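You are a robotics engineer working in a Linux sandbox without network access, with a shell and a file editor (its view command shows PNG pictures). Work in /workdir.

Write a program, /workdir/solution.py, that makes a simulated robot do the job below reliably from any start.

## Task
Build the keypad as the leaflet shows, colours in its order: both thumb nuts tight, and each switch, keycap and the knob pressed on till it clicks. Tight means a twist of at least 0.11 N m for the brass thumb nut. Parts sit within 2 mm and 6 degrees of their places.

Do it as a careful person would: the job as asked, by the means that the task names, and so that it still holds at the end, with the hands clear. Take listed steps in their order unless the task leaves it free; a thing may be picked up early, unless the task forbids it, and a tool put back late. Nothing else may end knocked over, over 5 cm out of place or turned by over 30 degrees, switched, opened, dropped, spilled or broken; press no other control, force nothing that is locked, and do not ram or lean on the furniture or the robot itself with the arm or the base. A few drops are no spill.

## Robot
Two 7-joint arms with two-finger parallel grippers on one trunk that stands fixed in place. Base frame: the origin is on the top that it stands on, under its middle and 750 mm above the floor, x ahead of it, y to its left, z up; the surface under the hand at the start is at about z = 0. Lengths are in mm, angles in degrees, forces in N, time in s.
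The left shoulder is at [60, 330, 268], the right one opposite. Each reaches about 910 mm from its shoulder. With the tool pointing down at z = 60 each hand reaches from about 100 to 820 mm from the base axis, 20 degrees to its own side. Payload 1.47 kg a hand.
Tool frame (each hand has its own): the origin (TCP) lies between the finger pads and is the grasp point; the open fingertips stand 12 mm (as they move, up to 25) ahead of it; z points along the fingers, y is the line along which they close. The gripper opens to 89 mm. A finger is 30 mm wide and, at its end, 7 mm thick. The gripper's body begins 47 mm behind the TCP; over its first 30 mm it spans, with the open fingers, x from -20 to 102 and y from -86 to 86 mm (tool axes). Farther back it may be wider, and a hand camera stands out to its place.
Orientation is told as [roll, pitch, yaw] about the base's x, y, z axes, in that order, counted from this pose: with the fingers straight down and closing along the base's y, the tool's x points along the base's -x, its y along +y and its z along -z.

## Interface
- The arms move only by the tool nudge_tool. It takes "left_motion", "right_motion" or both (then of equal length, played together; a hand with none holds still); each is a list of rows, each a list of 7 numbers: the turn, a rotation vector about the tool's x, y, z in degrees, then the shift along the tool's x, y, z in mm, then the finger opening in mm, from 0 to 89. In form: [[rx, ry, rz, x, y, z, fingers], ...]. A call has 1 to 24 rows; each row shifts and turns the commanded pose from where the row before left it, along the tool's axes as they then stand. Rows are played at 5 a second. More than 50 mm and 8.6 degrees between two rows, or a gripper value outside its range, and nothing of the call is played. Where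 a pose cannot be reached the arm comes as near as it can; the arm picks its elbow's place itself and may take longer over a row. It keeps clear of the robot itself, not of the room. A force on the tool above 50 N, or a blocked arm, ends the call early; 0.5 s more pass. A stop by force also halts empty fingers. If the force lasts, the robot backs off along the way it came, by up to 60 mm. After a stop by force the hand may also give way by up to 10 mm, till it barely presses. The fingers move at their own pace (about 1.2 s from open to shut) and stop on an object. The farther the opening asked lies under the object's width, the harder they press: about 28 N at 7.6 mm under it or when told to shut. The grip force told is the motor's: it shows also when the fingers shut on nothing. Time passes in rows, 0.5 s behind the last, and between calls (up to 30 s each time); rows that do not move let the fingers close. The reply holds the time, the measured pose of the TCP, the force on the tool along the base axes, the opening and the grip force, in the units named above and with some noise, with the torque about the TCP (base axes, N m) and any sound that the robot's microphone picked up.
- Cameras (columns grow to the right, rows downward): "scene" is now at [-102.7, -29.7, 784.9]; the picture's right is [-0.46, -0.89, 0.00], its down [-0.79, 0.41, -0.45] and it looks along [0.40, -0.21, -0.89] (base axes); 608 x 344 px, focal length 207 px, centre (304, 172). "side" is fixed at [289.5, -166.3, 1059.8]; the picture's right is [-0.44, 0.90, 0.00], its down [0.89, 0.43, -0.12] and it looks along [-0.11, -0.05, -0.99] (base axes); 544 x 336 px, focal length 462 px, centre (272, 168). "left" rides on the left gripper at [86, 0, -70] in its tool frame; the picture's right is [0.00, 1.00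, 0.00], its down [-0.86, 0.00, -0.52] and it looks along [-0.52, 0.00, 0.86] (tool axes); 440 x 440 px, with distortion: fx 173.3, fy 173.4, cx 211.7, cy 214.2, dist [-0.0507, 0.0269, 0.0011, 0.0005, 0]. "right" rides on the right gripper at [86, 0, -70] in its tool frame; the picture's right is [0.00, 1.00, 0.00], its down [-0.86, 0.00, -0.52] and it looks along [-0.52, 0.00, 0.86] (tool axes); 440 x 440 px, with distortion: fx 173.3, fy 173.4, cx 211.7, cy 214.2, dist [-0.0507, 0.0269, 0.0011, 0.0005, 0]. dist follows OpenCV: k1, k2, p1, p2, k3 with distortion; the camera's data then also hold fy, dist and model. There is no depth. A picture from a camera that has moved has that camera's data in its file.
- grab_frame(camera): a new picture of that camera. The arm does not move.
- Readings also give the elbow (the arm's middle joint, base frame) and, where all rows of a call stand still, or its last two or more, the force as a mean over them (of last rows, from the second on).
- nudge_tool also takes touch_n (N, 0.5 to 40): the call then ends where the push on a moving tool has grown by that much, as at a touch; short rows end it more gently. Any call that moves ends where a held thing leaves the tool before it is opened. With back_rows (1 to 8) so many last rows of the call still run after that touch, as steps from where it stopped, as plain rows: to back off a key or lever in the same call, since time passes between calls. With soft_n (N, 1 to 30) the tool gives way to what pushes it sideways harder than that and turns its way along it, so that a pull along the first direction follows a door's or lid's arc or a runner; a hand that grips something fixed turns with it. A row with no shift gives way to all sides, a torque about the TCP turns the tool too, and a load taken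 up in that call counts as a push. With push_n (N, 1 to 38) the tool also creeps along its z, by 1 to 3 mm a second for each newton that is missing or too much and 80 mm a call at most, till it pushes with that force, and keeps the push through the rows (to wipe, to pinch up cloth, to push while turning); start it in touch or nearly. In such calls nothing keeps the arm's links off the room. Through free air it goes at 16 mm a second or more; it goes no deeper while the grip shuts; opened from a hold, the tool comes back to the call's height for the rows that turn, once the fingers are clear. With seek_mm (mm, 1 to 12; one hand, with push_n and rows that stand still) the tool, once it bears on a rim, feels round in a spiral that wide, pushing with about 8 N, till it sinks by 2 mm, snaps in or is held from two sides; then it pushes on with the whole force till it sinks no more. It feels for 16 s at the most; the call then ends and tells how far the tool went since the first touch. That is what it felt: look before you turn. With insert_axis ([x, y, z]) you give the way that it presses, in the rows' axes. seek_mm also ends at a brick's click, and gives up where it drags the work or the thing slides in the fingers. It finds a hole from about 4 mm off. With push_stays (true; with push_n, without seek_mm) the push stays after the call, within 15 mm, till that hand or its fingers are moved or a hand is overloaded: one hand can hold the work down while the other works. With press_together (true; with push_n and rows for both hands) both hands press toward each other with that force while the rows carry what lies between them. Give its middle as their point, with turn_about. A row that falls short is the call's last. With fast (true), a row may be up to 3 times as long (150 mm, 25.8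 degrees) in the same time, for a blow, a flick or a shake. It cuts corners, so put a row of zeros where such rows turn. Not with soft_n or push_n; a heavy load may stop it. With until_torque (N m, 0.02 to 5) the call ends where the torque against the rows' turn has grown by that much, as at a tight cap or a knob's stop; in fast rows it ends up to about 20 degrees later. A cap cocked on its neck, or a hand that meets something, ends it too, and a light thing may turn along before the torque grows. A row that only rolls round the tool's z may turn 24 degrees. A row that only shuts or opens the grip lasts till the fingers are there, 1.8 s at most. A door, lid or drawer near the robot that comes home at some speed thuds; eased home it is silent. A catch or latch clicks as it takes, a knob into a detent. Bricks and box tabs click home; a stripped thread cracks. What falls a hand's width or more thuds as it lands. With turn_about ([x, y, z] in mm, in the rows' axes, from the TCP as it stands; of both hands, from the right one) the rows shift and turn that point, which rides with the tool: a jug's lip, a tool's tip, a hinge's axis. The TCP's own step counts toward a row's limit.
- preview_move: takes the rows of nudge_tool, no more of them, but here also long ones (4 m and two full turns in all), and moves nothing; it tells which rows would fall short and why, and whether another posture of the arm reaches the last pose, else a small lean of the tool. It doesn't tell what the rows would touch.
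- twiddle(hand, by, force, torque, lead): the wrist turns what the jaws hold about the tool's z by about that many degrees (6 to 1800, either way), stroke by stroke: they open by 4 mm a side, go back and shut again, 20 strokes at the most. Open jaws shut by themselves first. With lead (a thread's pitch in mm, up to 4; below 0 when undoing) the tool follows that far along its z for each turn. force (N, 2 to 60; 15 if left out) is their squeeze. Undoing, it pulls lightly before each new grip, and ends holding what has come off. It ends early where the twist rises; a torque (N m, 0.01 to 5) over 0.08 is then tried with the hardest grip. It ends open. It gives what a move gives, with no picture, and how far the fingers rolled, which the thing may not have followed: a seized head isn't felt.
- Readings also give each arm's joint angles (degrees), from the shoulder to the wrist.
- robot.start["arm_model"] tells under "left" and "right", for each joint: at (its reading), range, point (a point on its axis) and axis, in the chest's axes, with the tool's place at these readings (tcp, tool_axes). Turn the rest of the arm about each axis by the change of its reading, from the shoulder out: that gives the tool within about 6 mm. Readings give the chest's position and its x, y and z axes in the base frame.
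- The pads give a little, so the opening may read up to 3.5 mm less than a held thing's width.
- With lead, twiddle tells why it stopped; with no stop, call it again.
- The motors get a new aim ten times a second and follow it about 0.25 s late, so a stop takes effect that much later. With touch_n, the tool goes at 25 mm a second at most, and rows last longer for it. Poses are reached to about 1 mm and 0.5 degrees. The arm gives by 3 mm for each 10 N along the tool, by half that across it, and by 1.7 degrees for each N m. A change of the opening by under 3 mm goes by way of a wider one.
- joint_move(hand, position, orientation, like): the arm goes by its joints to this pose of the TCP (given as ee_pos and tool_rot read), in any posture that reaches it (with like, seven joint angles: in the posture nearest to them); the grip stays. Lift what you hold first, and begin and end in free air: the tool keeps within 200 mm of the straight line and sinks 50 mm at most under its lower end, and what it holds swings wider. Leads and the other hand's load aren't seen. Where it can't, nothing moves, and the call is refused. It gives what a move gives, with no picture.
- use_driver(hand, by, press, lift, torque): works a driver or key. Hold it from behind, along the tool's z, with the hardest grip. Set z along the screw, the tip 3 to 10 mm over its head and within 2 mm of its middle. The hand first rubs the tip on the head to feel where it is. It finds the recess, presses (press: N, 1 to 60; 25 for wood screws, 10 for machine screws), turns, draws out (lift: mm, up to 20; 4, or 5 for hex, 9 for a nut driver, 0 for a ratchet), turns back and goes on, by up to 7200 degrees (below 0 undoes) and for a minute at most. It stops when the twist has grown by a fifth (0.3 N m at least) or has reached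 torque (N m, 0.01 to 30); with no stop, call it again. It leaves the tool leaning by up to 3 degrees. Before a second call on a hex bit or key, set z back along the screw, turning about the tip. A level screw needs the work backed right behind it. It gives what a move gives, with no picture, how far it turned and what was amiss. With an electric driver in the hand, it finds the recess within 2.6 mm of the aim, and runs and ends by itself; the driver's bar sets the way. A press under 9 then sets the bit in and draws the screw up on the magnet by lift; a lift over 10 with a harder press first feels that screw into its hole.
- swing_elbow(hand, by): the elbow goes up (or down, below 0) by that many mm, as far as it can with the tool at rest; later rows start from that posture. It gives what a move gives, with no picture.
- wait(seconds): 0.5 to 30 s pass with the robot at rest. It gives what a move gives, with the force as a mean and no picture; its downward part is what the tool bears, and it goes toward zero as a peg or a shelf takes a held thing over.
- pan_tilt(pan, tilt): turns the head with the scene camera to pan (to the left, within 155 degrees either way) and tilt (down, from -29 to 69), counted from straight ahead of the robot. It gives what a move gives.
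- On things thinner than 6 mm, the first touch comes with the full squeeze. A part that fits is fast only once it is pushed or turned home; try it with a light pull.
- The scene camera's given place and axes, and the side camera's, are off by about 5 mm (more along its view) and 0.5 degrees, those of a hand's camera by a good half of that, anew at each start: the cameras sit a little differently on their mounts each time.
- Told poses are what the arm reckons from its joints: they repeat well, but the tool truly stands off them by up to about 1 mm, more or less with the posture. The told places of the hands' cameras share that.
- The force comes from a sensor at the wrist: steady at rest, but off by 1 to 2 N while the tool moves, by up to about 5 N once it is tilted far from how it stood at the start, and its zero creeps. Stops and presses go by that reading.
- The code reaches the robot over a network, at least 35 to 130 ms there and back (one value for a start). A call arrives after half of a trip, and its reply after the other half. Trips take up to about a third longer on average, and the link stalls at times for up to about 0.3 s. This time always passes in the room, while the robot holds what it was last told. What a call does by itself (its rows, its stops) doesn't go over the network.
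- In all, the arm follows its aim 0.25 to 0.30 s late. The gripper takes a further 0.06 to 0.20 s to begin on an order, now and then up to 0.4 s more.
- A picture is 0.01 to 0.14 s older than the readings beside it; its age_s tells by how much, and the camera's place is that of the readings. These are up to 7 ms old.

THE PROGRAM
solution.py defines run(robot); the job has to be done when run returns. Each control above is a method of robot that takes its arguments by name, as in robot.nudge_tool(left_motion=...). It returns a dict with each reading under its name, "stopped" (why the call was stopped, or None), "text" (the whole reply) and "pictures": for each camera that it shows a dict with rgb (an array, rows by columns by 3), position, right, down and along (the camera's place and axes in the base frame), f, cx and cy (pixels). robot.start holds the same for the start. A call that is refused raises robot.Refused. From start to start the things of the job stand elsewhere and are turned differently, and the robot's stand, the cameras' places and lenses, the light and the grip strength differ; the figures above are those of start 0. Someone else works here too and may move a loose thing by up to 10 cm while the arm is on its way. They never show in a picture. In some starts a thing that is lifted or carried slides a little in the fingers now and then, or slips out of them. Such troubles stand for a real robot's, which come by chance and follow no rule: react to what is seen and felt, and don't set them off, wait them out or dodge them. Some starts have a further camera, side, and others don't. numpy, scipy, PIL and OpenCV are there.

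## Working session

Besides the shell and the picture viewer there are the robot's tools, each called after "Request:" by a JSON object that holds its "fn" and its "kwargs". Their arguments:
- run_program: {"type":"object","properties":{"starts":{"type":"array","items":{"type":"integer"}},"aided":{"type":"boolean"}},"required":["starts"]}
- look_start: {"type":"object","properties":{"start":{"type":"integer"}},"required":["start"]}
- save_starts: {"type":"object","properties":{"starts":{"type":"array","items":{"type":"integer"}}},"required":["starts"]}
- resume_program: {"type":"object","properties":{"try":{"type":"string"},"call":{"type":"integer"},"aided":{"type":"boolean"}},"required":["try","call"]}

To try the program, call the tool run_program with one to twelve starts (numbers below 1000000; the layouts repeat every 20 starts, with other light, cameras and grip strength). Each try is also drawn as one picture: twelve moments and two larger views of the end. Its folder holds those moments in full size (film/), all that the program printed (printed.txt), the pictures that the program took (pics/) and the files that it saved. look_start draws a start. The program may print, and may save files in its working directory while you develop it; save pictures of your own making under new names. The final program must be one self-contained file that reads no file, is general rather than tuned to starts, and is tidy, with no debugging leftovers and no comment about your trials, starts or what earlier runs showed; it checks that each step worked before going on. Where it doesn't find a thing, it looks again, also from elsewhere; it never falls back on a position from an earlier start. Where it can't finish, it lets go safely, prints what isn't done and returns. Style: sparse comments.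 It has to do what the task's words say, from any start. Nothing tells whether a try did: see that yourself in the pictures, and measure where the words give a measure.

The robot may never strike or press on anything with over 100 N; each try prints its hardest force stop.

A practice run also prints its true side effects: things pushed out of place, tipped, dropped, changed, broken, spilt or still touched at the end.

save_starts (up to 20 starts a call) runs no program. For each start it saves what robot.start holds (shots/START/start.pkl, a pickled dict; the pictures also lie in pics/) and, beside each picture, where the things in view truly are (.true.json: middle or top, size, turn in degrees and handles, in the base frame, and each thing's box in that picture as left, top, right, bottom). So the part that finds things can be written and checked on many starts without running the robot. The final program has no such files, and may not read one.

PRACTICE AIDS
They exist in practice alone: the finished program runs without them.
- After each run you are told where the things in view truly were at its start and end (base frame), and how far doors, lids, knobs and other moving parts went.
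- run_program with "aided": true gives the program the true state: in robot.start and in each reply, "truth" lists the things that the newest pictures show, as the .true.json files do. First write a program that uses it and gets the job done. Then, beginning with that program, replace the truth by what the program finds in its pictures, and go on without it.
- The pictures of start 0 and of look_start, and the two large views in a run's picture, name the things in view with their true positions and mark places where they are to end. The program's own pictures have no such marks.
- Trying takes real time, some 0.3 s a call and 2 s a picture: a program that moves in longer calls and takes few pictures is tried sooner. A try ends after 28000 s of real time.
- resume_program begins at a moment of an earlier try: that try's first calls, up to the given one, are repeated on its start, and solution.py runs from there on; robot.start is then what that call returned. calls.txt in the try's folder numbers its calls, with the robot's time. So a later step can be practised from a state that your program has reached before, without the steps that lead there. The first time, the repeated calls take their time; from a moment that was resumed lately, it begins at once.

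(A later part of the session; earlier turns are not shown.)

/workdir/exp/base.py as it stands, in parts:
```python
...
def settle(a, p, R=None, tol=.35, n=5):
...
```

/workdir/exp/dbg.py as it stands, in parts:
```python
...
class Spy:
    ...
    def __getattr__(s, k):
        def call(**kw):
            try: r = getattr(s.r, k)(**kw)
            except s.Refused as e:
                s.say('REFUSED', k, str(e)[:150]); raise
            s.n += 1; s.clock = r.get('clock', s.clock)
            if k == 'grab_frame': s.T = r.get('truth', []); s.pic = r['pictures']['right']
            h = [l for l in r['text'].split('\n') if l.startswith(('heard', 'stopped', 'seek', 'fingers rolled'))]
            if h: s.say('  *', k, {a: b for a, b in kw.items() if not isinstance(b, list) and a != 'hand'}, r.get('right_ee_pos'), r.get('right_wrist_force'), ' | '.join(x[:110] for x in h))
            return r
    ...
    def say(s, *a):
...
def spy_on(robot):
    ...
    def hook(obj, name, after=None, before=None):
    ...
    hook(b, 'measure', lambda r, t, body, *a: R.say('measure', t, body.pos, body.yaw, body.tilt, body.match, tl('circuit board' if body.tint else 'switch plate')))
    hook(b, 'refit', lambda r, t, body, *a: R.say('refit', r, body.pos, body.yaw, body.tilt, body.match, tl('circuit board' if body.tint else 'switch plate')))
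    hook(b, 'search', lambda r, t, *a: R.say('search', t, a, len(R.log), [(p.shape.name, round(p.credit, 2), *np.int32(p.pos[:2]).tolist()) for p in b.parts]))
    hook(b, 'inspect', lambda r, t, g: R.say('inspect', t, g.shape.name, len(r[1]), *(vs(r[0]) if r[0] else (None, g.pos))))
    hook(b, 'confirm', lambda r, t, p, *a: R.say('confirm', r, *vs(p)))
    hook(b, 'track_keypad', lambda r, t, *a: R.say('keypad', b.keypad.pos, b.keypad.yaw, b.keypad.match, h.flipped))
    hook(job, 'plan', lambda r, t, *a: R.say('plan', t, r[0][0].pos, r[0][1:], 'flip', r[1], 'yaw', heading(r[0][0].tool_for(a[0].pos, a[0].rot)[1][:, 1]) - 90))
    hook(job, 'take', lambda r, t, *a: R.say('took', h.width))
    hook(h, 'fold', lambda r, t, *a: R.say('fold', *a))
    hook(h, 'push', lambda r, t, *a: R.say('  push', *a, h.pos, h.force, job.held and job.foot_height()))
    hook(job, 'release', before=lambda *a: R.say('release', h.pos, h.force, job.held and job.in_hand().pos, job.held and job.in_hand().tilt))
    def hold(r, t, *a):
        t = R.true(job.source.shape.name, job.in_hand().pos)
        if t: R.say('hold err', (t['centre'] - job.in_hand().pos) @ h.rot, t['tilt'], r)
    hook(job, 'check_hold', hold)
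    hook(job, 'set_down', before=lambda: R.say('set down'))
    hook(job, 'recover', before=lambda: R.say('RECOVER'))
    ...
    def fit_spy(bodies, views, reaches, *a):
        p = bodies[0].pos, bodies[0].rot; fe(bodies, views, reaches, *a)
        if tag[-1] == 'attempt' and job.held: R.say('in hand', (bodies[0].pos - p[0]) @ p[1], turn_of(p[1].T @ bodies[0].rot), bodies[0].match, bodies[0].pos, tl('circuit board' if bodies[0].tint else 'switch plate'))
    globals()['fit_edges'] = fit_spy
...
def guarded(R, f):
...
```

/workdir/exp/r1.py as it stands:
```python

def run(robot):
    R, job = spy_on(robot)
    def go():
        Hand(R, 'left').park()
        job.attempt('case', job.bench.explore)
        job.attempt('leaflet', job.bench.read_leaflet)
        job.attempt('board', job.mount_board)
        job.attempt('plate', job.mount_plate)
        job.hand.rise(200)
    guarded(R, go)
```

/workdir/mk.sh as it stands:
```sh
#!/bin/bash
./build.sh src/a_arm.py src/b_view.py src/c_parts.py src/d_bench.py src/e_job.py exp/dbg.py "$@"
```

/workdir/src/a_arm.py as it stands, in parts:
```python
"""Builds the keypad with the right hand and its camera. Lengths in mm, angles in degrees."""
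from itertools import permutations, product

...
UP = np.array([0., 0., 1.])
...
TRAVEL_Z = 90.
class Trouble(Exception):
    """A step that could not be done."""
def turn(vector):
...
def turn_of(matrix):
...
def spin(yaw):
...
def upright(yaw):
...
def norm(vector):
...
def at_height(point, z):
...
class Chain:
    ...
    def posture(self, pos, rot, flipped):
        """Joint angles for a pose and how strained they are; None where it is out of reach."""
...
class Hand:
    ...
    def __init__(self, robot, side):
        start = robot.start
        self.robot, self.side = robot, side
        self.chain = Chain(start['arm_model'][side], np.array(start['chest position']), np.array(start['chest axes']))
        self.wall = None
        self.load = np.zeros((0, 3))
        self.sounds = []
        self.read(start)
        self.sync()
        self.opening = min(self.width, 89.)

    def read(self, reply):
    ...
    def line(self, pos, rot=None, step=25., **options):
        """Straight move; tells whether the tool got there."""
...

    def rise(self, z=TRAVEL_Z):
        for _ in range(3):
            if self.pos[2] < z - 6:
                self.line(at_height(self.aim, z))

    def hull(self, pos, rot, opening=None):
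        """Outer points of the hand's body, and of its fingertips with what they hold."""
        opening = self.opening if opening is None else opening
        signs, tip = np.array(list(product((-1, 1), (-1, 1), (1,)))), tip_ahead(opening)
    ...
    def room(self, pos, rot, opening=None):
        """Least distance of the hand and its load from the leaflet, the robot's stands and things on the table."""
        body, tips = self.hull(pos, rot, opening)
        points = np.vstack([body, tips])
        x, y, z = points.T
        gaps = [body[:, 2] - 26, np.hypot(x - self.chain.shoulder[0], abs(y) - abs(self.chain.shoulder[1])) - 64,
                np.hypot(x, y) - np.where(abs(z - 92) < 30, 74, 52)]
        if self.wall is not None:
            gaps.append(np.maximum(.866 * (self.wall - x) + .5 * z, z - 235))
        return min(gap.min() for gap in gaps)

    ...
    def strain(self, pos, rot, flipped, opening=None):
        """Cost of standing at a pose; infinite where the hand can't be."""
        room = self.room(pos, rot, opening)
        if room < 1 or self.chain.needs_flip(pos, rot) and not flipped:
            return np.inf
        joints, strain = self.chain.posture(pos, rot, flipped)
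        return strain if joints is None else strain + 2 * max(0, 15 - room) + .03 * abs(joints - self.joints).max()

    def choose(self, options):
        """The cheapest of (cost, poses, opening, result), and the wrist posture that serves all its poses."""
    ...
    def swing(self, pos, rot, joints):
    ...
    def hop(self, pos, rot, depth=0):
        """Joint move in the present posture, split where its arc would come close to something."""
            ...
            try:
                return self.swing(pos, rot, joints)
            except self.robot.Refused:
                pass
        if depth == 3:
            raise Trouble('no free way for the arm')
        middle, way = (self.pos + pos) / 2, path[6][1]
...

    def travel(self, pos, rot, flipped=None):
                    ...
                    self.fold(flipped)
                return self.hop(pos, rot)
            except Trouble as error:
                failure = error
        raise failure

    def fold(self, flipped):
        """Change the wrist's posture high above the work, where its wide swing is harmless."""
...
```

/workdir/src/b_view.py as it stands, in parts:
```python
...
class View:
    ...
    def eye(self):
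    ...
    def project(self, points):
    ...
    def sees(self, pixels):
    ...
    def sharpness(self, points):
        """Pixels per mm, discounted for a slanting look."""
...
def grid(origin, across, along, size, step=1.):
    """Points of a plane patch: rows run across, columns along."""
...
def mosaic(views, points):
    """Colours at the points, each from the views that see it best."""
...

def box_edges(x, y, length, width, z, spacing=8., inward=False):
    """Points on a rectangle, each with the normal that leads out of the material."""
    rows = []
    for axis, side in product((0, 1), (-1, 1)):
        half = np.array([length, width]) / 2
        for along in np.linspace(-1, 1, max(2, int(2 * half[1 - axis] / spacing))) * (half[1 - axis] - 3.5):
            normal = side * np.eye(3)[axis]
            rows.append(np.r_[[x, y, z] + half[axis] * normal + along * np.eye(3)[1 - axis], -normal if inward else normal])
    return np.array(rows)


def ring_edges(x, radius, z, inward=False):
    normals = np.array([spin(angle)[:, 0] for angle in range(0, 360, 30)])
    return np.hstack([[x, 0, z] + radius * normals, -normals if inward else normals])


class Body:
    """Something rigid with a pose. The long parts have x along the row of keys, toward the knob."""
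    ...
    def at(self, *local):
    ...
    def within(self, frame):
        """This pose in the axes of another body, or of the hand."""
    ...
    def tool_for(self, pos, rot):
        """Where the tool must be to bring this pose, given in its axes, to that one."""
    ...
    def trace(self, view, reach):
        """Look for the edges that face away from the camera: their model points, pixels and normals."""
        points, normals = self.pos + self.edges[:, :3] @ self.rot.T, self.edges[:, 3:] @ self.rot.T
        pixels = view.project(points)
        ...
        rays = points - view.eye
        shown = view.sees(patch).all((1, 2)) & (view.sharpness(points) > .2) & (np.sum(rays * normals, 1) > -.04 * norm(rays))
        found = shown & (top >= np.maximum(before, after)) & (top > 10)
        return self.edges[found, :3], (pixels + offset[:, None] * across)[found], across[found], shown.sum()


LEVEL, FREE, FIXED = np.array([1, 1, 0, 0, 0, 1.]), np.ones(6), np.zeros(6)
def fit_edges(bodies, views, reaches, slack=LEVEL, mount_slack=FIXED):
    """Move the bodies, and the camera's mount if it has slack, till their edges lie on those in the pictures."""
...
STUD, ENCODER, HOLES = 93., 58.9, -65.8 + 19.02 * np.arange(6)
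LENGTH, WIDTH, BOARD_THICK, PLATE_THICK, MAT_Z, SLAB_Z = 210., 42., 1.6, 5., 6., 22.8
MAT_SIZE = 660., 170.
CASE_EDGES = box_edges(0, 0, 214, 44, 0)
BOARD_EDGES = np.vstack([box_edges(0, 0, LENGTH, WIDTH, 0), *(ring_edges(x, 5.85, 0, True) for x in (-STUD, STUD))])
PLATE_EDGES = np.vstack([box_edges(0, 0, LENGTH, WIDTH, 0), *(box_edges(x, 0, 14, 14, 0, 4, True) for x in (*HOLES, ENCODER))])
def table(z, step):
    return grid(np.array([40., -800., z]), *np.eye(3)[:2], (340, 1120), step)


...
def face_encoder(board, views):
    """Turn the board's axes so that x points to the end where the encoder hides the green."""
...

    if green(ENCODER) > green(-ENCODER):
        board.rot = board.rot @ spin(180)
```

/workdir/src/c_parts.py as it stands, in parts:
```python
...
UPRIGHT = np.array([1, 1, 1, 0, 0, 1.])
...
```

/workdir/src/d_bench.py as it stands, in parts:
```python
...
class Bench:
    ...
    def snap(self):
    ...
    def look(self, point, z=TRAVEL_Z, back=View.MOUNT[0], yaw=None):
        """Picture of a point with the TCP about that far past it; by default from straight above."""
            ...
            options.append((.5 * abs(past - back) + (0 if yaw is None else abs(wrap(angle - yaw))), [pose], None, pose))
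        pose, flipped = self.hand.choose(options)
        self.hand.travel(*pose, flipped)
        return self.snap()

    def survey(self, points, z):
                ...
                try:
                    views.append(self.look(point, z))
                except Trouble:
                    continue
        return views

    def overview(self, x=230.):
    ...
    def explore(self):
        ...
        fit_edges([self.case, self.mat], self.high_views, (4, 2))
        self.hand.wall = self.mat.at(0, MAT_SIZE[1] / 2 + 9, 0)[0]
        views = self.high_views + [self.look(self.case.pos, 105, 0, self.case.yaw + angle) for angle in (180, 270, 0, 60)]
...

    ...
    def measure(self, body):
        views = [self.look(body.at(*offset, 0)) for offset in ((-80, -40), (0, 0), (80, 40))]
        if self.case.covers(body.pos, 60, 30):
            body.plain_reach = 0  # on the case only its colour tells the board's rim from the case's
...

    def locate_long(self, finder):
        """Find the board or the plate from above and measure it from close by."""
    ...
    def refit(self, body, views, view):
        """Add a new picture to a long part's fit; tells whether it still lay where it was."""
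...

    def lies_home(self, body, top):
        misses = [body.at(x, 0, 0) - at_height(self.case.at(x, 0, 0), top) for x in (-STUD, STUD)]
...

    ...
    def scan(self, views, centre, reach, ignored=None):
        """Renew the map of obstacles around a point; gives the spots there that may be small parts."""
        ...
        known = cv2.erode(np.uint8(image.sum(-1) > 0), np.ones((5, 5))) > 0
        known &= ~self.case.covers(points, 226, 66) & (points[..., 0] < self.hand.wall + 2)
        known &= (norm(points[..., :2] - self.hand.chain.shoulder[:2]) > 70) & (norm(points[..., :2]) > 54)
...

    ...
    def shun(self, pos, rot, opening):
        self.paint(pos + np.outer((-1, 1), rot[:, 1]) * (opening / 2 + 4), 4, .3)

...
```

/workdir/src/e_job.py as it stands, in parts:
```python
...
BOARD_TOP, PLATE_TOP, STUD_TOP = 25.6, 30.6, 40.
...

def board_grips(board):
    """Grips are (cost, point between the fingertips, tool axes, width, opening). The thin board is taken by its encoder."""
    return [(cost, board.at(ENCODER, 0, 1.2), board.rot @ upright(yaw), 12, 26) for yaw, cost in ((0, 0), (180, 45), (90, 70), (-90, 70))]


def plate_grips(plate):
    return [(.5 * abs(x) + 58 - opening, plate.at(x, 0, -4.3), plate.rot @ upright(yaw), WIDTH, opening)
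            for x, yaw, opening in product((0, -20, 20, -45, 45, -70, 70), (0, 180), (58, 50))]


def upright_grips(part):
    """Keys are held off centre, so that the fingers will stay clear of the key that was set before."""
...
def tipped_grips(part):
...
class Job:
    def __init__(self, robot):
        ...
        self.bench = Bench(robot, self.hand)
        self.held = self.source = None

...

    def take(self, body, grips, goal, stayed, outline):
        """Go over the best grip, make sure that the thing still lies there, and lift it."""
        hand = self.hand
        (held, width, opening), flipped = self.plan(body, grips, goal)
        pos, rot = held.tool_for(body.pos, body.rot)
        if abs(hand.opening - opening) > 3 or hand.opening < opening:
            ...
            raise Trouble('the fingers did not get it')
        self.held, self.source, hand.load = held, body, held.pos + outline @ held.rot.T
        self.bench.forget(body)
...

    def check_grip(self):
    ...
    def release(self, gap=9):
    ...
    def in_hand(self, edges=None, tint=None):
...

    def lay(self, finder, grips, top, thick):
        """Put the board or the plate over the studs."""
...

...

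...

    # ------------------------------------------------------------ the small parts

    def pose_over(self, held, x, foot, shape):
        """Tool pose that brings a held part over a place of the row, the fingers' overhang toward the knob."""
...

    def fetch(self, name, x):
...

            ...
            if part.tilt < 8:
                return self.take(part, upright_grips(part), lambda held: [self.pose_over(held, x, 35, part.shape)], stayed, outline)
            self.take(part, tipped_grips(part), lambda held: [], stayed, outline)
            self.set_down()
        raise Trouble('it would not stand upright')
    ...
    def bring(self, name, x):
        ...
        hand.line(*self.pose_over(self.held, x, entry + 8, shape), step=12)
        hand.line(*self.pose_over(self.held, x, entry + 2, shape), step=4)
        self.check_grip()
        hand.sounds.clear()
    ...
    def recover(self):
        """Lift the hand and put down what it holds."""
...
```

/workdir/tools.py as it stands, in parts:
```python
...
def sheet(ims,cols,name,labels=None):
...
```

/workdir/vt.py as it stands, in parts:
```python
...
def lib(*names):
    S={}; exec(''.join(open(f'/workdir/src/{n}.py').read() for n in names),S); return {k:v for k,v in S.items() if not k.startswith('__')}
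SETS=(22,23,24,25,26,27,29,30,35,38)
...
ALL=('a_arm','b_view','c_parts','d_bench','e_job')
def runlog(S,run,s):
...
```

View /workdir/tmp/a.png

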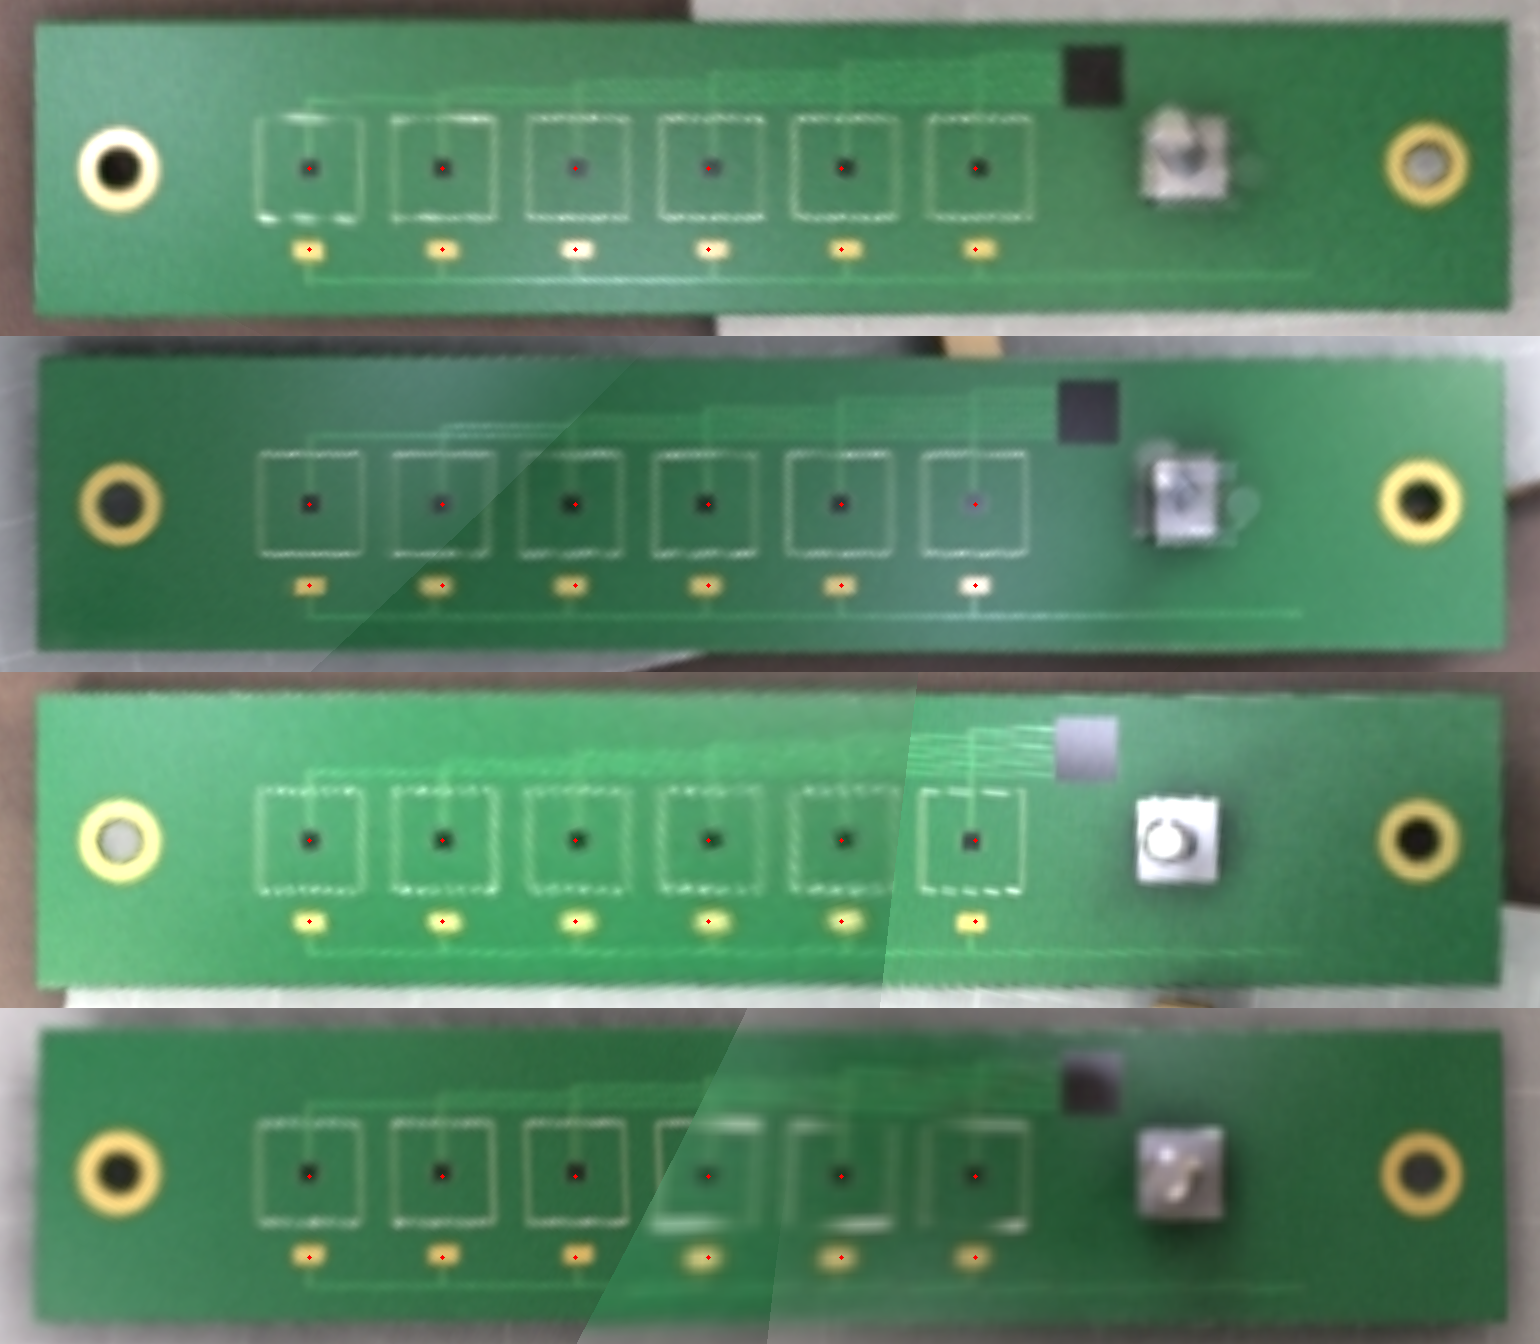

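```bash
cd /workdir; grep -n -A22 "def settle\|def fine\|def goto\|def go(" exp/base.py | head -70; grep -h -A3 "fingers rolled\|twiddle" runs/013_start0/printed.txt | cut -c1-330 | head -20
```

```text
31:    def go(s, p=None, R=None, grip=None, step=35., turn=8., hold=0, **kw):
32-        p = s.cp if p is None else np.array(p, float); R = s.cR if R is None else R
33-        if grip is not None: s.grip = grip
34-        p0, Ra = s.cp, s.cR
35-        w = vec(Ra.T @ R); n = max(1, int(np.ceil(max(np.linalg.norm(p - p0) / step, np.linalg.norm(w) / turn))))
36-        rows = [[*(w / n), *((Ra @ rv(w * i / n)).T @ (p - p0) / n), s.grip] for i in range(n)] + [[0] * 6 + [s.grip]] * hold
37-        for i in range(0, len(rows), 24):
38-            o = s.rows(rows[i:i + 24], **kw)
39-            if o['stopped']: break
40-        return o
41-    def pic(s, cam=None):
42-        cam = cam or s.side
43-        s.g = s.r.grab_frame(camera=cam)
44-        return s.g['pictures'][cam]
45-    def jm(s, p, rot, like=None):
46-        kw = {} if like is None else {'like': list(map(float, like))}
47-        s.take(s.r.joint_move(hand=s.side, position=[float(x) for x in p], orientation=[float(x) for x in rot], **kw))
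48-        s.cp, s.cR = np.array(p, float), rpy(*rot)
49-def tr(o, name):
50-    return [(t['centre'], t['yaw'], t['tilt'], t['foot_top_z']) for t in o.get('truth', []) if name in t['name']]
51-def rot_of(R): return Rot.from_matrix(R @ R0).as_euler('xyz', degrees=True)
52-class Kin:
53-    def __init__(s, m, chest):
--
102:def settle(a, p, R=None, tol=.35, n=5):
103-    p = np.array(p, float); R = a.cR if R is None else R
104-    for i in range(n):
105-        e = p - a.p
106-        if np.linalg.norm(e) < tol: break
107-        a.go(a.cp + e * .8, a.cR)
108-AM = {'left': {'at': [31.3, 10.61, 10.43, 84.57, -1.95, 84.97, -138.28], 'range': [[-175.0, 175.0], [-116.0, 118.0], [-175.0, 175.0], [-3.0, 181.0], [-175.0, 175.0], [-95.0, 178.0], [-175.0, 175.0]], 'point': [[60.0, 330.0, 0.0], [60.0, 330.0, 0.0], [106.1, 302.0, 288.0], [144.5, 267.5, 278.5], [406.0, 37.9, 325.8], [406.0, 37.9, 325.8], [462.8, -12.7, 228.9]], 'axis': [[0.0, 0.0, -1.0], [0.5195, 0.8545, 0.0], [-0.1573, 0.0956, -0.9829], [0.6629, 0.748, -0.0333], [-0.7436, 0.6629, 0.0872], [0.6655, 0.7464, 0.0006], [-0.0008, -0.0001, 1.0]], 'slides': [False, False, False, False, False, False, False], 'tcp': [462.9, -12.7, 79.1], 'tool_axes': [[-1.0, 0.0, -0.0008], [0.0, 1.0, 0.0001], [0.0008, 0.0001, -1.0]]}, 'right': {'at': [-85.38, -15.31, -2.99, 117.41, -0.82, 77.9, 91.92], 'range': [[-175.0, 175.0], [-116.0, 118.0], [-175.0, 175.0], [-3.0, 181.0], [-175.0, 175.0], [-95.0, 178.0], [-175.0, 175.0]], 'point': [[60.0, -330.0, 0.0], [60.0, -330.0, 0.0], [53.8, -252.9, 282.6], [55.1, -303.5, 296.5], [65.7, -654.5, 300.4], [65.7, -654.5, 300.4], [68.3, -730.4, 203.4]], 'axis': [[0.0, 0.0, 1.0], [0.9967, 0.0806, 0.0], [-0.0213, 0.2632, 0.9645], [0.9994, 0.0304, 0.0138], [0.0326, -0.9772, -0.2099], [0.9994, 0.0334, -0.0001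], [-0.0002, 0.0002, -1.0]], 'slides': [False, False, False, False, False, False, False], 'tcp': [68.2, -730.4, 53.6], 'tool_axes': [[-1.0, 0.0002, 0.0001], [0.0002, 1.0, 0.0002], [-0.0002, 0.0002, -1.0]]}}
109-KIN = {k: Kin(v, np.array([0, 0, 268.])) for k, v in AM.items()}
110-def tip(w): return 12 + np.sqrt(55**2 - (35.465 - (89 - w) / 2)**2) - 42.04
111-def short(a, tag=''):
112-    o = a.o
113-    extra = [l for l in o['text'].split('\n') if not l.startswith(('left', 'right', 'chest', 'clock', 'head', 'pictures')) and l.strip()]
114-    print(tag, 't%.0f' % o['clock'], a.p, rot_of(a.R).round(1), 'F', a.F, 'T', a.T, 'w', a.width, a.gf, ' | '.join(l[:230] for l in extra))
115-def still(a, n, **kw): return a.rows([[0] * 6 + [a.grip]] * n, **kw)
116-def look(a, name):
117-    a.pic(); t = tr(a.g, name); print('     ', name, t); return t
tw t 332.3 p [ 293.4 -377.6   57.3] rot [0.0, -0.1, 20.7] F [-0.4 -0.5  0.6] T [ 0.07 -0.07  0.01] w 24.8 0.0 q [-24 -28  17 174  15  33 138] fingers rolled: 1.0 | strokes: 2 | stopped: the twist at the wrist rose to the torque asked for
      nut [([294.0, -192.0, 36.0], -87.0, 0, [31.0, 42.0]), ([293.0, -378.0, 36.0], -112.0, 0, [31.0, 42.0])]
      plate [([293.0, -285.0, 28.0], -90.0, 0, [26.0, 31.0])]
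w 0.0 [-5.16  0.    0.  ]
```

```bash
cd /workdir; python3 - <<'E'
import re
def sub(f,a,b,n=1):
    s=open(f).read(); assert s.count(a)>=1,(f,a); assert n!=1 or s.count(a)==1,(f,a,s.count(a)); open(f,'w').write(s.replace(a,b))
A,B,C,D,E=[f'src/{n}.py' for n in ('a_arm','b_view','c_parts','d_bench','e_job')]
sub(A,"""        self.sounds = []
        self.read(start)""","""        self.sounds, self.refused = [], []
        self.read(start)""")
sub(A,"""    def rise(self, z=TRAVEL_Z):""","""    def settle(self, pos, rot):
        \"\"\"Straight move, with the lag of the joints made up for.\"\"\"
        self.line(pos, rot, step=8)
        for _ in range(4):
            miss, twist = pos - self.pos, turn_of(rot @ self.rot.T)
            if norm(miss[:2]) < .2 and abs(miss[2]) < .8 and norm(twist) < .15:
                break
            self.line(self.aim + .8 * miss, turn(.8 * twist) @ self.aim_rot)

    def rise(self, z=TRAVEL_Z):""")
sub(A,"""            gaps.append(np.maximum(.866 * (self.wall - x) + .5 * z, z - 235))""",
"""            gaps.append(np.max([.866 * (self.wall[0] - x) + .5 * z, z - 235, np.minimum(y - self.wall[1], z - 45)], 0))""")
sub(A,"""            return np.inf
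        joints, strain =""","""            return np.inf
        if any(norm(pos - place) < 20 and norm(rot - way).max() < .08 for place, way in self.refused):
            return np.inf
        joints, strain =""")
sub(A,"""                failure = error
        raise failure""","""                failure = error
        self.refused.append((pos, rot))
        raise failure""")

sub(B,'''def box_edges(x, y, length, width, z, spacing=8., inward=False):
    """Points on a rectangle, each with the normal that leads out of the material."""
    rows = []
    for axis, side in product((0, 1), (-1, 1)):
        half = np.array([length, width]) / 2
        for along in np.linspace(-1, 1, max(2, int(2 * half[1 - axis] / spacing))) * (half[1 - axis] - 3.5):
            normal = side * np.eye(3)[axis]
            rows.append(np.r_[[x, y, z] + half[axis] * normal + along * np.eye(3)[1 - axis], -normal if inward else normal])
    return np.array(rows)


def ring_edges(x, radius, z, inward=False):
    normals = np.array([spin(angle)[:, 0] for angle in range(0, 360, 30)])
    return np.hstack([[x, 0, z] + radius * normals, -normals if inward else normals])
''','''def box_edges(x, y, length, width, z, spacing=8., inward=False, printed=False):
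    """Points on a rectangle, each with the normal that leads out of the material and whether it is flat print."""
    rows = []
    for axis, side in product((0, 1), (-1, 1)):
        half = np.array([length, width]) / 2
        for along in np.linspace(-1, 1, max(2, int(2 * half[1 - axis] / spacing))) * max(.3, half[1 - axis] - 3.5):
            normal = side * np.eye(3)[axis]
            rows.append(np.r_[[x, y, z] + half[axis] * normal + along * np.eye(3)[1 - axis], -normal if inward else normal, printed])
    return np.array(rows)


def printed_ring(x, radius):
    normals = [spin(angle)[:, 0] for angle in range(0, 360, 30)]
    return np.array([[*([x, 0, 0] + radius * normal), *-normal, True] for normal in normals])
''')
sub(B,"self.edges[:, 3:] @","self.edges[:, 3:6] @")
sub(B,"""        shown = view.sees(patch).all((1, 2)) & (view.sharpness(points) > .2) & (np.sum(rays * normals, 1) > -.04 * norm(rays))
""","""        away = np.sum(rays * normals, 1) / norm(rays) + self.edges[:, 6] > -.04
        shown = away & view.sees(patch).all((1, 2)) & (view.sharpness(points) > .2)
""")
sub(B,'"""Look for the edges that face away from the camera:','"""Look for print and for the edges that face away from the camera:')
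sub(B,"""*(ring_edges(x, 5.85, 0, True) for x in (-STUD, STUD))])""","""*(printed_ring(x, 5.85) for x in (-STUD, STUD))])
BOARD_PRINT = np.vstack([box_edges(45.6, -13.3, 8.8, 8.8, 0, 3, True, True), *(box_edges(x, 11.7, 4.4, 2.8, 0, 8, True, True) for x in HOLES)])""")
sub(B,"(340, 1120), step)","(420, 1120), step)")
sub(B,"""        board.rot = board.rot @ spin(180)""","""        board.rot = board.rot @ spin(180)
    board.edges = np.vstack([BOARD_EDGES, BOARD_PRINT])
    fit_edges([board], views, (3, 2, 1.5), FREE)""")

sub(D,"""        pose, flipped = self.hand.choose(options)
        self.hand.travel(*pose, flipped)
        return self.snap()
""","""        for _ in range(3):
            pose, flipped = self.hand.choose(options)
            with suppress(Trouble):
                self.hand.travel(*pose, flipped)
                return self.snap()
        raise Trouble('the camera cannot get there')
""")
sub(D,"""                try:
                    views.append(self.look(point, z))
                except Trouble:
                    continue
""","""                with suppress(Trouble):
                    views.append(self.look(point, z))
""")
sub(A,"from itertools import","from contextlib import suppress\nfrom itertools import")
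sub(A,"""            try:
                return self.swing(pos, rot, joints)
            except self.robot.Refused:
                pass
        if depth""","""            with suppress(self.robot.Refused):
                return self.swing(pos, rot, joints)
        if depth""")
sub(A,"""            try:
                self.hop(pos, rot)
                return self.swing(pos, rot, joints)
            except self.robot.Refused:
                pass
""","""            with suppress(self.robot.Refused):
                self.hop(pos, rot)
                return self.swing(pos, rot, joints)
""")
sub(D,"self.hand.wall = self.mat.at(0, MAT_SIZE[1] / 2 + 9, 0)[0]","self.hand.wall = self.mat.at(-130, MAT_SIZE[1] / 2 + 9, 0)")
sub(D,"points[..., 0] < self.hand.wall + 2","points[..., 0] < self.hand.wall[0] + 2")
sub(D,"""        views = [self.look(body.at(*offset, 0)) for offset in ((-80, -40), (0, 0), (80, 40))]
        if self""","""        views = [self.look(body.pos)]
        for side in (-1, 1):
            with suppress(Trouble):
                views.append(self.look(body.at(80 * side, 40 * side, 0)))
        if self""")
sub(D,"""    def lies_home(self, body, top):""","""    def sight(self, body, pos, rot, flipped):
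        \"\"\"Measure a level body in the posture of the coming step, since the arm's errors differ with the posture.\"\"\"
        views = []
        for shift in (-70, 0, -140):
            with suppress(Trouble):
                self.hand.travel(pos + shift * rot[:, 0], rot, flipped)
                views.append(self.snap())
        if views:
            body.rot = spin(body.yaw)
            fit_edges([body], views, (6, 4, 2, 1.5), UPRIGHT)

    def lies_home(self, body, top):""")
sub(D,"(opening / 2 + 4), 4, .3)","(opening / 2 + 4), 6, .3)")

sub(E,'''def board_grips(board):
    """Grips are (cost, point between the fingertips, tool axes, width, opening). The thin board is taken by its encoder."""
    return [(cost, board.at(ENCODER, 0, 1.2), board.rot @ upright(yaw), 12, 26) for yaw, cost in ((0, 0), (180, 45), (90, 70), (-90, 70))]


def plate_grips(plate):
    return [(.5 * abs(x) + 58 - opening, plate.at(x, 0, -4.3), plate.rot @ upright(yaw), WIDTH, opening)
            for x, yaw, opening in product((0, -20, 20, -45, 45, -70, 70), (0, 180), (58, 50))]
''','''def unrolled(body, by):
    """A long part's axes, with its roll lessened by up to that angle; the fingers will take up the rest."""
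    roll = np.degrees(np.arctan2(body.rot[2, 1], body.rot[2, 2]))
    return body.rot @ turn([-np.clip(roll, -by, by), 0, 0])


def board_grips(board):
    """Grips are (cost, point between the fingertips, tool axes, width, opening). The thin board is taken by its encoder."""
    return [(cost + 4 * by, board.at(ENCODER, 0, 1.2), unrolled(board, by) @ upright(yaw), 12, 26)
            for (yaw, cost), by in product(((0, 0), (180, 60), (90, 90), (-90, 90)), (5, 10, 15))]


def plate_grips(plate):
    return [(.5 * abs(x) + 60 - opening, plate.at(x, 0, -6.5), unrolled(plate, 4) @ upright(yaw), WIDTH, opening)
            for x, yaw, opening in product((0, -20, 20, -45, 45, -70, 70), (0, 180), (60, 52))]
''')
sub(E,'''    def take(self, body, grips, goal, stayed, outline):
        """Go over the best grip, make sure that the thing still lies there, and lift it."""
        hand = self.hand
        (held, width, opening), flipped = self.plan(body, grips, goal)
''','''    def take(self, body, plan, stayed, outline):
        """Go over the grip, make sure that the thing still lies there, and lift it."""
        hand = self.hand
        (held, width, opening), flipped = plan
''')
sub(E,"""        self.held, self.source, hand.load = held""","""        side = held.rot[:, abs(held.rot[1]).argmax()]
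        held.rot = turn(np.degrees(np.cross(side, [0, side[1], 0]))) @ held.rot
        self.held, self.source, hand.load = held""")
s=open(E).read()
a=s.index('    def lay(self'); b=s.index('    # ------------------------------------------------------------ the small parts')
s=s[:a]+'''    def lay(self, finder, grips, base, top, thick):
        """Put the board or the plate over the studs, onto the base."""
        hand, bench = self.hand, self.bench
        body, views = bench.locate_long(finder)
        if finder is find_board:
            face_encoder(body, views)
        if bench.lies_home(body, top):
            return body
        bench.scan(views, body.pos, 130, body)

        def over_studs(held, z, x=0., y=0.):
            return held.tool_for(at_height(base.at(x, y, 0), z), spin(base.yaw))

        plan = self.plan(body, grips(body), lambda held: [over_studs(held, z) for z in (top, 65)])
        bench.sight(base, *over_studs(plan[0][0], 60), plan[1])
        bench.high_views = bench.high_views if finder is find_board else []
        self.take(body, plan, lambda view: bench.refit(body, views, view), box_edges(0, 0, LENGTH + 4, WIDTH + 4, -thick, 20)[:, :3])
        while hand.room(hand.pos, hand.rot) < 5 and hand.pos[2] < 200:
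            hand.rise(hand.pos[2] + 40)
        hand.travel(*over_studs(self.held, 65))
        self.check_grip()
        carried = self.in_hand(body.edges, body.tint)
        fit_edges([carried], [bench.snap()], (5, 3, 2, 1.5), FREE * .1)
        self.held, start = carried.within(hand), STUD_TOP + thick + 2.5
        for x, y in sorted(product(.7 * np.arange(-3, 4), .6 * np.arange(-2, 3)), key=lambda shift: np.hypot(shift[0], 1.3 * shift[1])):
            hand.settle(*over_studs(self.held, start, x, y))
            hand.line(hand.aim - (start - top) * UP, step=2, touch_n=3)
            if self.in_hand().pos[2] < top + 4:
                break
            hand.line(at_height(hand.aim, over_studs(self.held, start + 2)[0][2]))
        else:
            raise Trouble('it would not go over the studs')
        self.release(12)
        hand.rise()
        body.pos, body.rot = at_height(base.pos, top), base.rot
        bench.measure(body)
        if not bench.lies_home(body, top):
            bench.high_views = []
            raise Trouble('it does not lie flat on the case')
        return body

    def mount_board(self):
        self.board = self.lay(find_board, board_grips, self.bench.case, BOARD_TOP, BOARD_THICK)

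    def mount_plate(self):
        plate = self.lay(find_plate, plate_grips, self.board, PLATE_TOP, PLATE_THICK)
        self.bench.keypad = Body(at_height(plate.pos, PLATE_TOP), spin(plate.yaw), PLATE_EDGES)

'''+s[b:]
open(E,'w').write(s)
sub(E,"self.held = self.source = None","self.held = self.source = self.board = None")
sub(E,"""                return self.take(part, upright_grips(part), lambda held: [self.pose_over(held, x, 35, part.shape)], stayed, outline)
            self.take(part, tipped_grips(part), lambda held: [], stayed, outline)
""","""                plan = self.plan(part, upright_grips(part), lambda held: [self.pose_over(held, x, 35, part.shape)])
                return self.take(part, plan, stayed, outline)
            self.take(part, self.plan(part, tipped_grips(part), lambda held: []), stayed, outline)
""")
sub(E,"""        hand.line(*self.pose_over(self.held, x, entry + 2, shape), step=4)
""","""        hand.settle(*self.pose_over(self.held, x, entry + 2, shape))
""")
G='exp/dbg.py'
sub(G,"s.say('REFUSED', k, str(e)[:150]); raise","s.say('REFUSED', k, {a: np.round(b).astype(int).tolist() for a, b in kw.items() if isinstance(b, list) and 'motion' not in a}, str(e)[:100]); raise")
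sub(G,"    hook(h, 'fold',","""    hook(b, 'sight', lambda r, t, body, *a: R.say('sight', body.pos, body.yaw, body.match, a[2]))
    hook(h, 'settle', lambda r, t, p, rot: R.say('  settle', h.pos - p, h.aim - p, turn_of(h.rot @ rot.T)))
    hook(h, 'fold',""")
sub(G,"' | '.join(x[:110] for x in h)","' | '.join(x.replace('(right hand)', '').replace('the force on the tool changed by as much as was asked', 'touch').split('; the commanded')[0][:150] for x in h)")
open('exp/r2.py','w').write('''
def run(robot):
    R, job = spy_on(robot)
    def attempt(title, step, *arguments):
        R.say('==', title)
        for _ in range(3):
            try:
                return step(*arguments)
            except (Trouble, R.Refused) as error:
                R.say('TROUBLE', title, str(error)[:100])
                job.recover()
        print('FAILED', title)
        if 'board' in title or 'plate' in title or R.clock > 900: raise Trouble(title)
    job.attempt = attempt
    guarded(R, job.build)
''')
sub(G,"if tag[-1] == 'attempt' and job.held","if len(tag) <= 2 and job.held and len(views) == 1 and not isinstance(job.source, Part)")
E
cat > t8.py <<'E'
from vt import *
S=lib(*ALL); globals().update(S)
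for run,s in ((21,19),(21,5),(21,9),(21,18),(21,4),(21,11),(20,2),(20,0)):
    L=runlog(S,run,s)
    V=[l['v'] for l in L if l['tag'].endswith('measure')][:3]
    t=[t for l in L for t in l['truth'] if t['name']=='circuit board'][0]
    b=Body(np.array(t['centre'])-[0,0,9],spin(t['yaw']),BOARD_EDGES,greenness)
    fit_edges([b],V,(12,8,5,3,2,1.5),FREE); a=(b.pos,round(b.tilt,1),round(b.match,2)); face_encoder(b,V); print(s,*a,'|',b.pos,round(b.tilt,1),round(b.match,2),t['tilt'])
    l=[l for l in L if l['held']][0]; p,r,_=l['held']
    c=Body(l['pos']+l['rot']@p,l['rot']@r,b.edges,greenness); p0,r0=c.pos,c.rot
    fit_edges([c],[l['v']],(5,3,2,1.5),FREE*.1); print('    in hand',(c.pos-p0)@r0,turn_of(r0.T@c.rot),round(c.match,2),c.pos,[t['centre'] for t in l['truth'] if t['name']=='circuit board'])
E
python3 t8.py
```

```text
19 [176.06 -72.24   7.95] 1.2 0.79 | [176.15 -72.36   8.  ] 0.2 0.87 0
    in hand [ 0.32  0.6  -0.19] [ 5.59  0.36 -0.43] 0.77 [ 294.7  -285.96   64.42] [[294.0, -286.0, 73.0]]
5 [ 185.81 -148.96   16.82] 1.1 0.87 | [ 185.95 -149.2    17.48] 1.2 0.87 0
    in hand [-0.29  0.02  0.56] [ 5.03 -0.01 -0.54] 0.72 [ 293.12 -284.78   65.67] [[294.0, -285.0, 75.0]]
9 [ 184.34 -141.59   17.72] 16.9 0.91 | [ 184.26 -141.52   17.98] 18.2 0.92 16
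    in hand [ 0.06 -0.09 -0.29] [ 3.23  0.28 -0.28] 0.81 [ 292.96 -284.66   64.48] [[293.0, -285.0, 73.0]]
18 [ 182.12 -106.36   15.92] 25.1 0.91 | [ 181.95 -106.37   16.16] 25.0 0.94 23
    in hand [-0.63  0.01 -0.66] [ 4.66  0.09 -0.38] 0.72 [ 292.92 -285.12   64.99] [[293.0, -285.0, 74.0]]
4 [191.2  -36.48  12.73] 4.1 0.86 | [191.26 -36.48  12.96] 4.4 0.84 4
    in hand [-1.39 -1.17 -0.44] [-0.8   0.63  0.33] 1.0 [ 292.19 -283.55   63.99] [[293.0, -285.0, 73.0]]
11 [ 158.99 -170.17    6.54] 11.4 0.89 | [ 158.9  -169.96    6.69] 12.5 0.9 11
    in hand [-0.1  -0.09 -0.78] [ 4.62 -0.45 -0.26] 0.8 [ 291.37 -284.9    63.99] [[292.0, -285.0, 73.0]]
2 [168.01  46.38   7.05] 0.7 0.92 | [167.9   46.45   7.73] 1.9 0.87 0
    in hand [-0.32  0.11 -0.41] [ 3.61  0.39 -0.15] 0.77 [ 293.27 -185.25   64.65] [[293.0, -185.0, 74.0]]
0 [ 199.19 -159.95   18.29] 4.9 0.75 | [ 199.   -159.88   18.81] 2.1 0.67 0
    in hand [-0.76  0.11 -0.11] [ 2.47 -0.57 -0.41] 0.75 [ 293.46 -284.68   64.39] [[294.0, -285.0, 73.0]]
```

```bash
cd /workdir; sed -i 's/(5, 3, 2, 1.5), FREE \* .1)/(5, 3, 2, 1.5), .1 * np.r_[1, 1, 1, 1 - abs(base.rot[:2, 0]), 1])/' src/e_job.py; sed -i 's/FREE\*.1)/.1*np.array([1,1,1,1,0,1]))/' t8.py; python3 t8.py | grep "in hand"; ./mk.sh exp/r2.py; python3 -c "import solution"
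```

```text
    in hand [0.26 0.9  0.42] [-0.   -0.41 -0.67] 0.76 [ 295.   -285.9    65.04] [[294.0, -286.0, 73.0]]
    in hand [-0.13  0.33  0.63] [ 0.01 -0.72 -0.64] 0.74 [ 293.43 -284.94   65.74] [[294.0, -285.0, 75.0]]
    in hand [0.16 0.09 0.05] [ 0.    0.24 -0.23] 0.78 [ 293.14 -284.75   64.82] [[293.0, -285.0, 73.0]]
    in hand [-0.68  0.33 -0.08] [ 0.   -0.25 -0.35] 0.62 [ 293.24 -285.07   65.57] [[293.0, -285.0, 74.0]]
    in hand [-1.4  -1.24 -0.46] [-0.    0.63  0.35] 1.0 [ 292.12 -283.55   63.96] [[293.0, -285.0, 73.0]]
    in hand [-0.04  0.16 -0.13] [ 0.   -0.07 -0.12] 0.71 [ 291.62 -284.96   64.64] [[292.0, -285.0, 73.0]]
    in hand [-0.29  0.4  -0.04] [-0.    0.38 -0.13] 0.79 [ 293.56 -185.28   65.02] [[293.0, -185.0, 74.0]]
    in hand [-0.74  0.26  0.05] [ 0.01 -0.68 -0.45] 0.82 [ 293.61 -284.69   64.54] [[294.0, -285.0, 73.0]]
```

```bash
cd /workdir; cat > t8.py <<'E'
from vt import *
S=lib(*ALL); globals().update(S)
ims=[]
for run,s in ((21,19),(21,5),(21,9),(21,18),(21,11),(20,2),(20,0)):
    L=runlog(S,run,s)
    l=[l for l in L if l['held']][0]; p,r,_=l['held']
    E=np.vstack([BOARD_EDGES,BOARD_PRINT])
    c=Body(l['pos']+l['rot']@p,l['rot']@r,E,greenness); p0,r0=c.pos,c.rot
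    fit_edges([c],[l['v']],(5,3,2,1.5),.1*np.array([1,1,1,1,0,1])); v=l['v']
    pts,pix,nr,_=c.trace(v,2); P=c.pos+pts@c.rot.T
    m=np.sum((pix-v.project(P))*nr,1)/v.sharpness(P)
    sgn=np.sign(np.sum((v.project(P+c.rot[:,1])-v.project(P))*nr,1))
    g={'+21':pts[:,1]>20.9,'-21':pts[:,1]<-20.9,'pad+':abs(pts[:,1]-13.1)<.01,'pad-':abs(pts[:,1]-10.3)<.01,'chip+':abs(pts[:,1]+8.9)<.01,'chip-':abs(pts[:,1]+17.7)<.01}
    print(s,{k:round(float(np.median((m*sgn)[i])),2) for k,i in g.items() if i.any()},[t['tilt'] for t in l['truth'] if t['name']=='circuit board'])
    if len(ims)<3: ims.append(mosaic([v],grid(c.at(-70,-26,0),c.rot[:,1],c.rot[:,0],(52,140),1/7))*1.3)
sheet(ims,1,'a')
E
python3 t8.py
```

```text
19 {'+21': -0.19, '-21': 0.19, 'pad+': -0.35, 'pad-': 0.15} [2]
5 {'+21': -0.25, '-21': 0.19, 'pad+': -0.34, 'pad-': 0.19} [1]
9 {'+21': -0.41, '-21': 0.21, 'pad+': -0.33, 'pad-': 0.17} [1]
18 {'+21': -0.29, '-21': 0.4, 'pad+': -0.41, 'pad-': 0.15} [1]
11 {'+21': -0.07, '-21': 0.72, 'pad+': -0.34, 'pad-': 0.18} [1]
2 {'+21': -0.21, '-21': 0.27, 'pad+': -0.41, 'pad-': 0.16} [0]
0 {'+21': -0.52, '-21': 0.21, 'pad+': -0.15, 'pad-': 0.19} [2]
```

```bash
cd /workdir; sed -i 's/box_edges(x, 11.7, 4.4, 2.8, 0, 8, True, True)/box_edges(x, 11.6, 4, 2.3, 0, 8, True, True)/; s/^BOARD_EDGES = np.vstack(\[box_edges(0, 0, LENGTH, WIDTH, 0)/BOARD_EDGES = np.vstack([box_edges(0, 0, LENGTH - .4, WIDTH - .4, 0)/' src/b_view.py; sed -i "s/^    print(s,.*/    print(s,(c.pos-p0)@r0,turn_of(r0.T@c.rot),round(c.match,2),c.pos)/" t8.py; python3 t8.py;  ./mk.sh exp/r2.py
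```

```text
19 [0.25 0.91 0.89] [-0.   -0.   -0.48] 0.88 [ 295.01 -285.89   65.51]
5 [-0.21  0.35  1.31] [ 0.   -0.05 -0.5 ] 0.93 [ 293.45 -284.87   66.42]
9 [0.11 0.07 0.27] [ 0.   -0.06 -0.1 ] 0.92 [ 293.13 -284.7    65.04]
18 [-0.71  0.26  0.55] [ 0.    0.05 -0.32] 0.87 [ 293.18 -285.04   66.19]
11 [-0.08  0.17  0.26] [-0.    0.15 -0.09] 0.91 [ 291.64 -284.92   65.02]
2 [-0.39  0.35  0.52] [-0.    0.41 -0.12] 0.95 [ 293.52 -185.18   65.57]
0 [-0.77  0.25  0.39] [ 0.01 -0.3  -0.49] 0.91 [ 293.6  -284.67   64.88]
```

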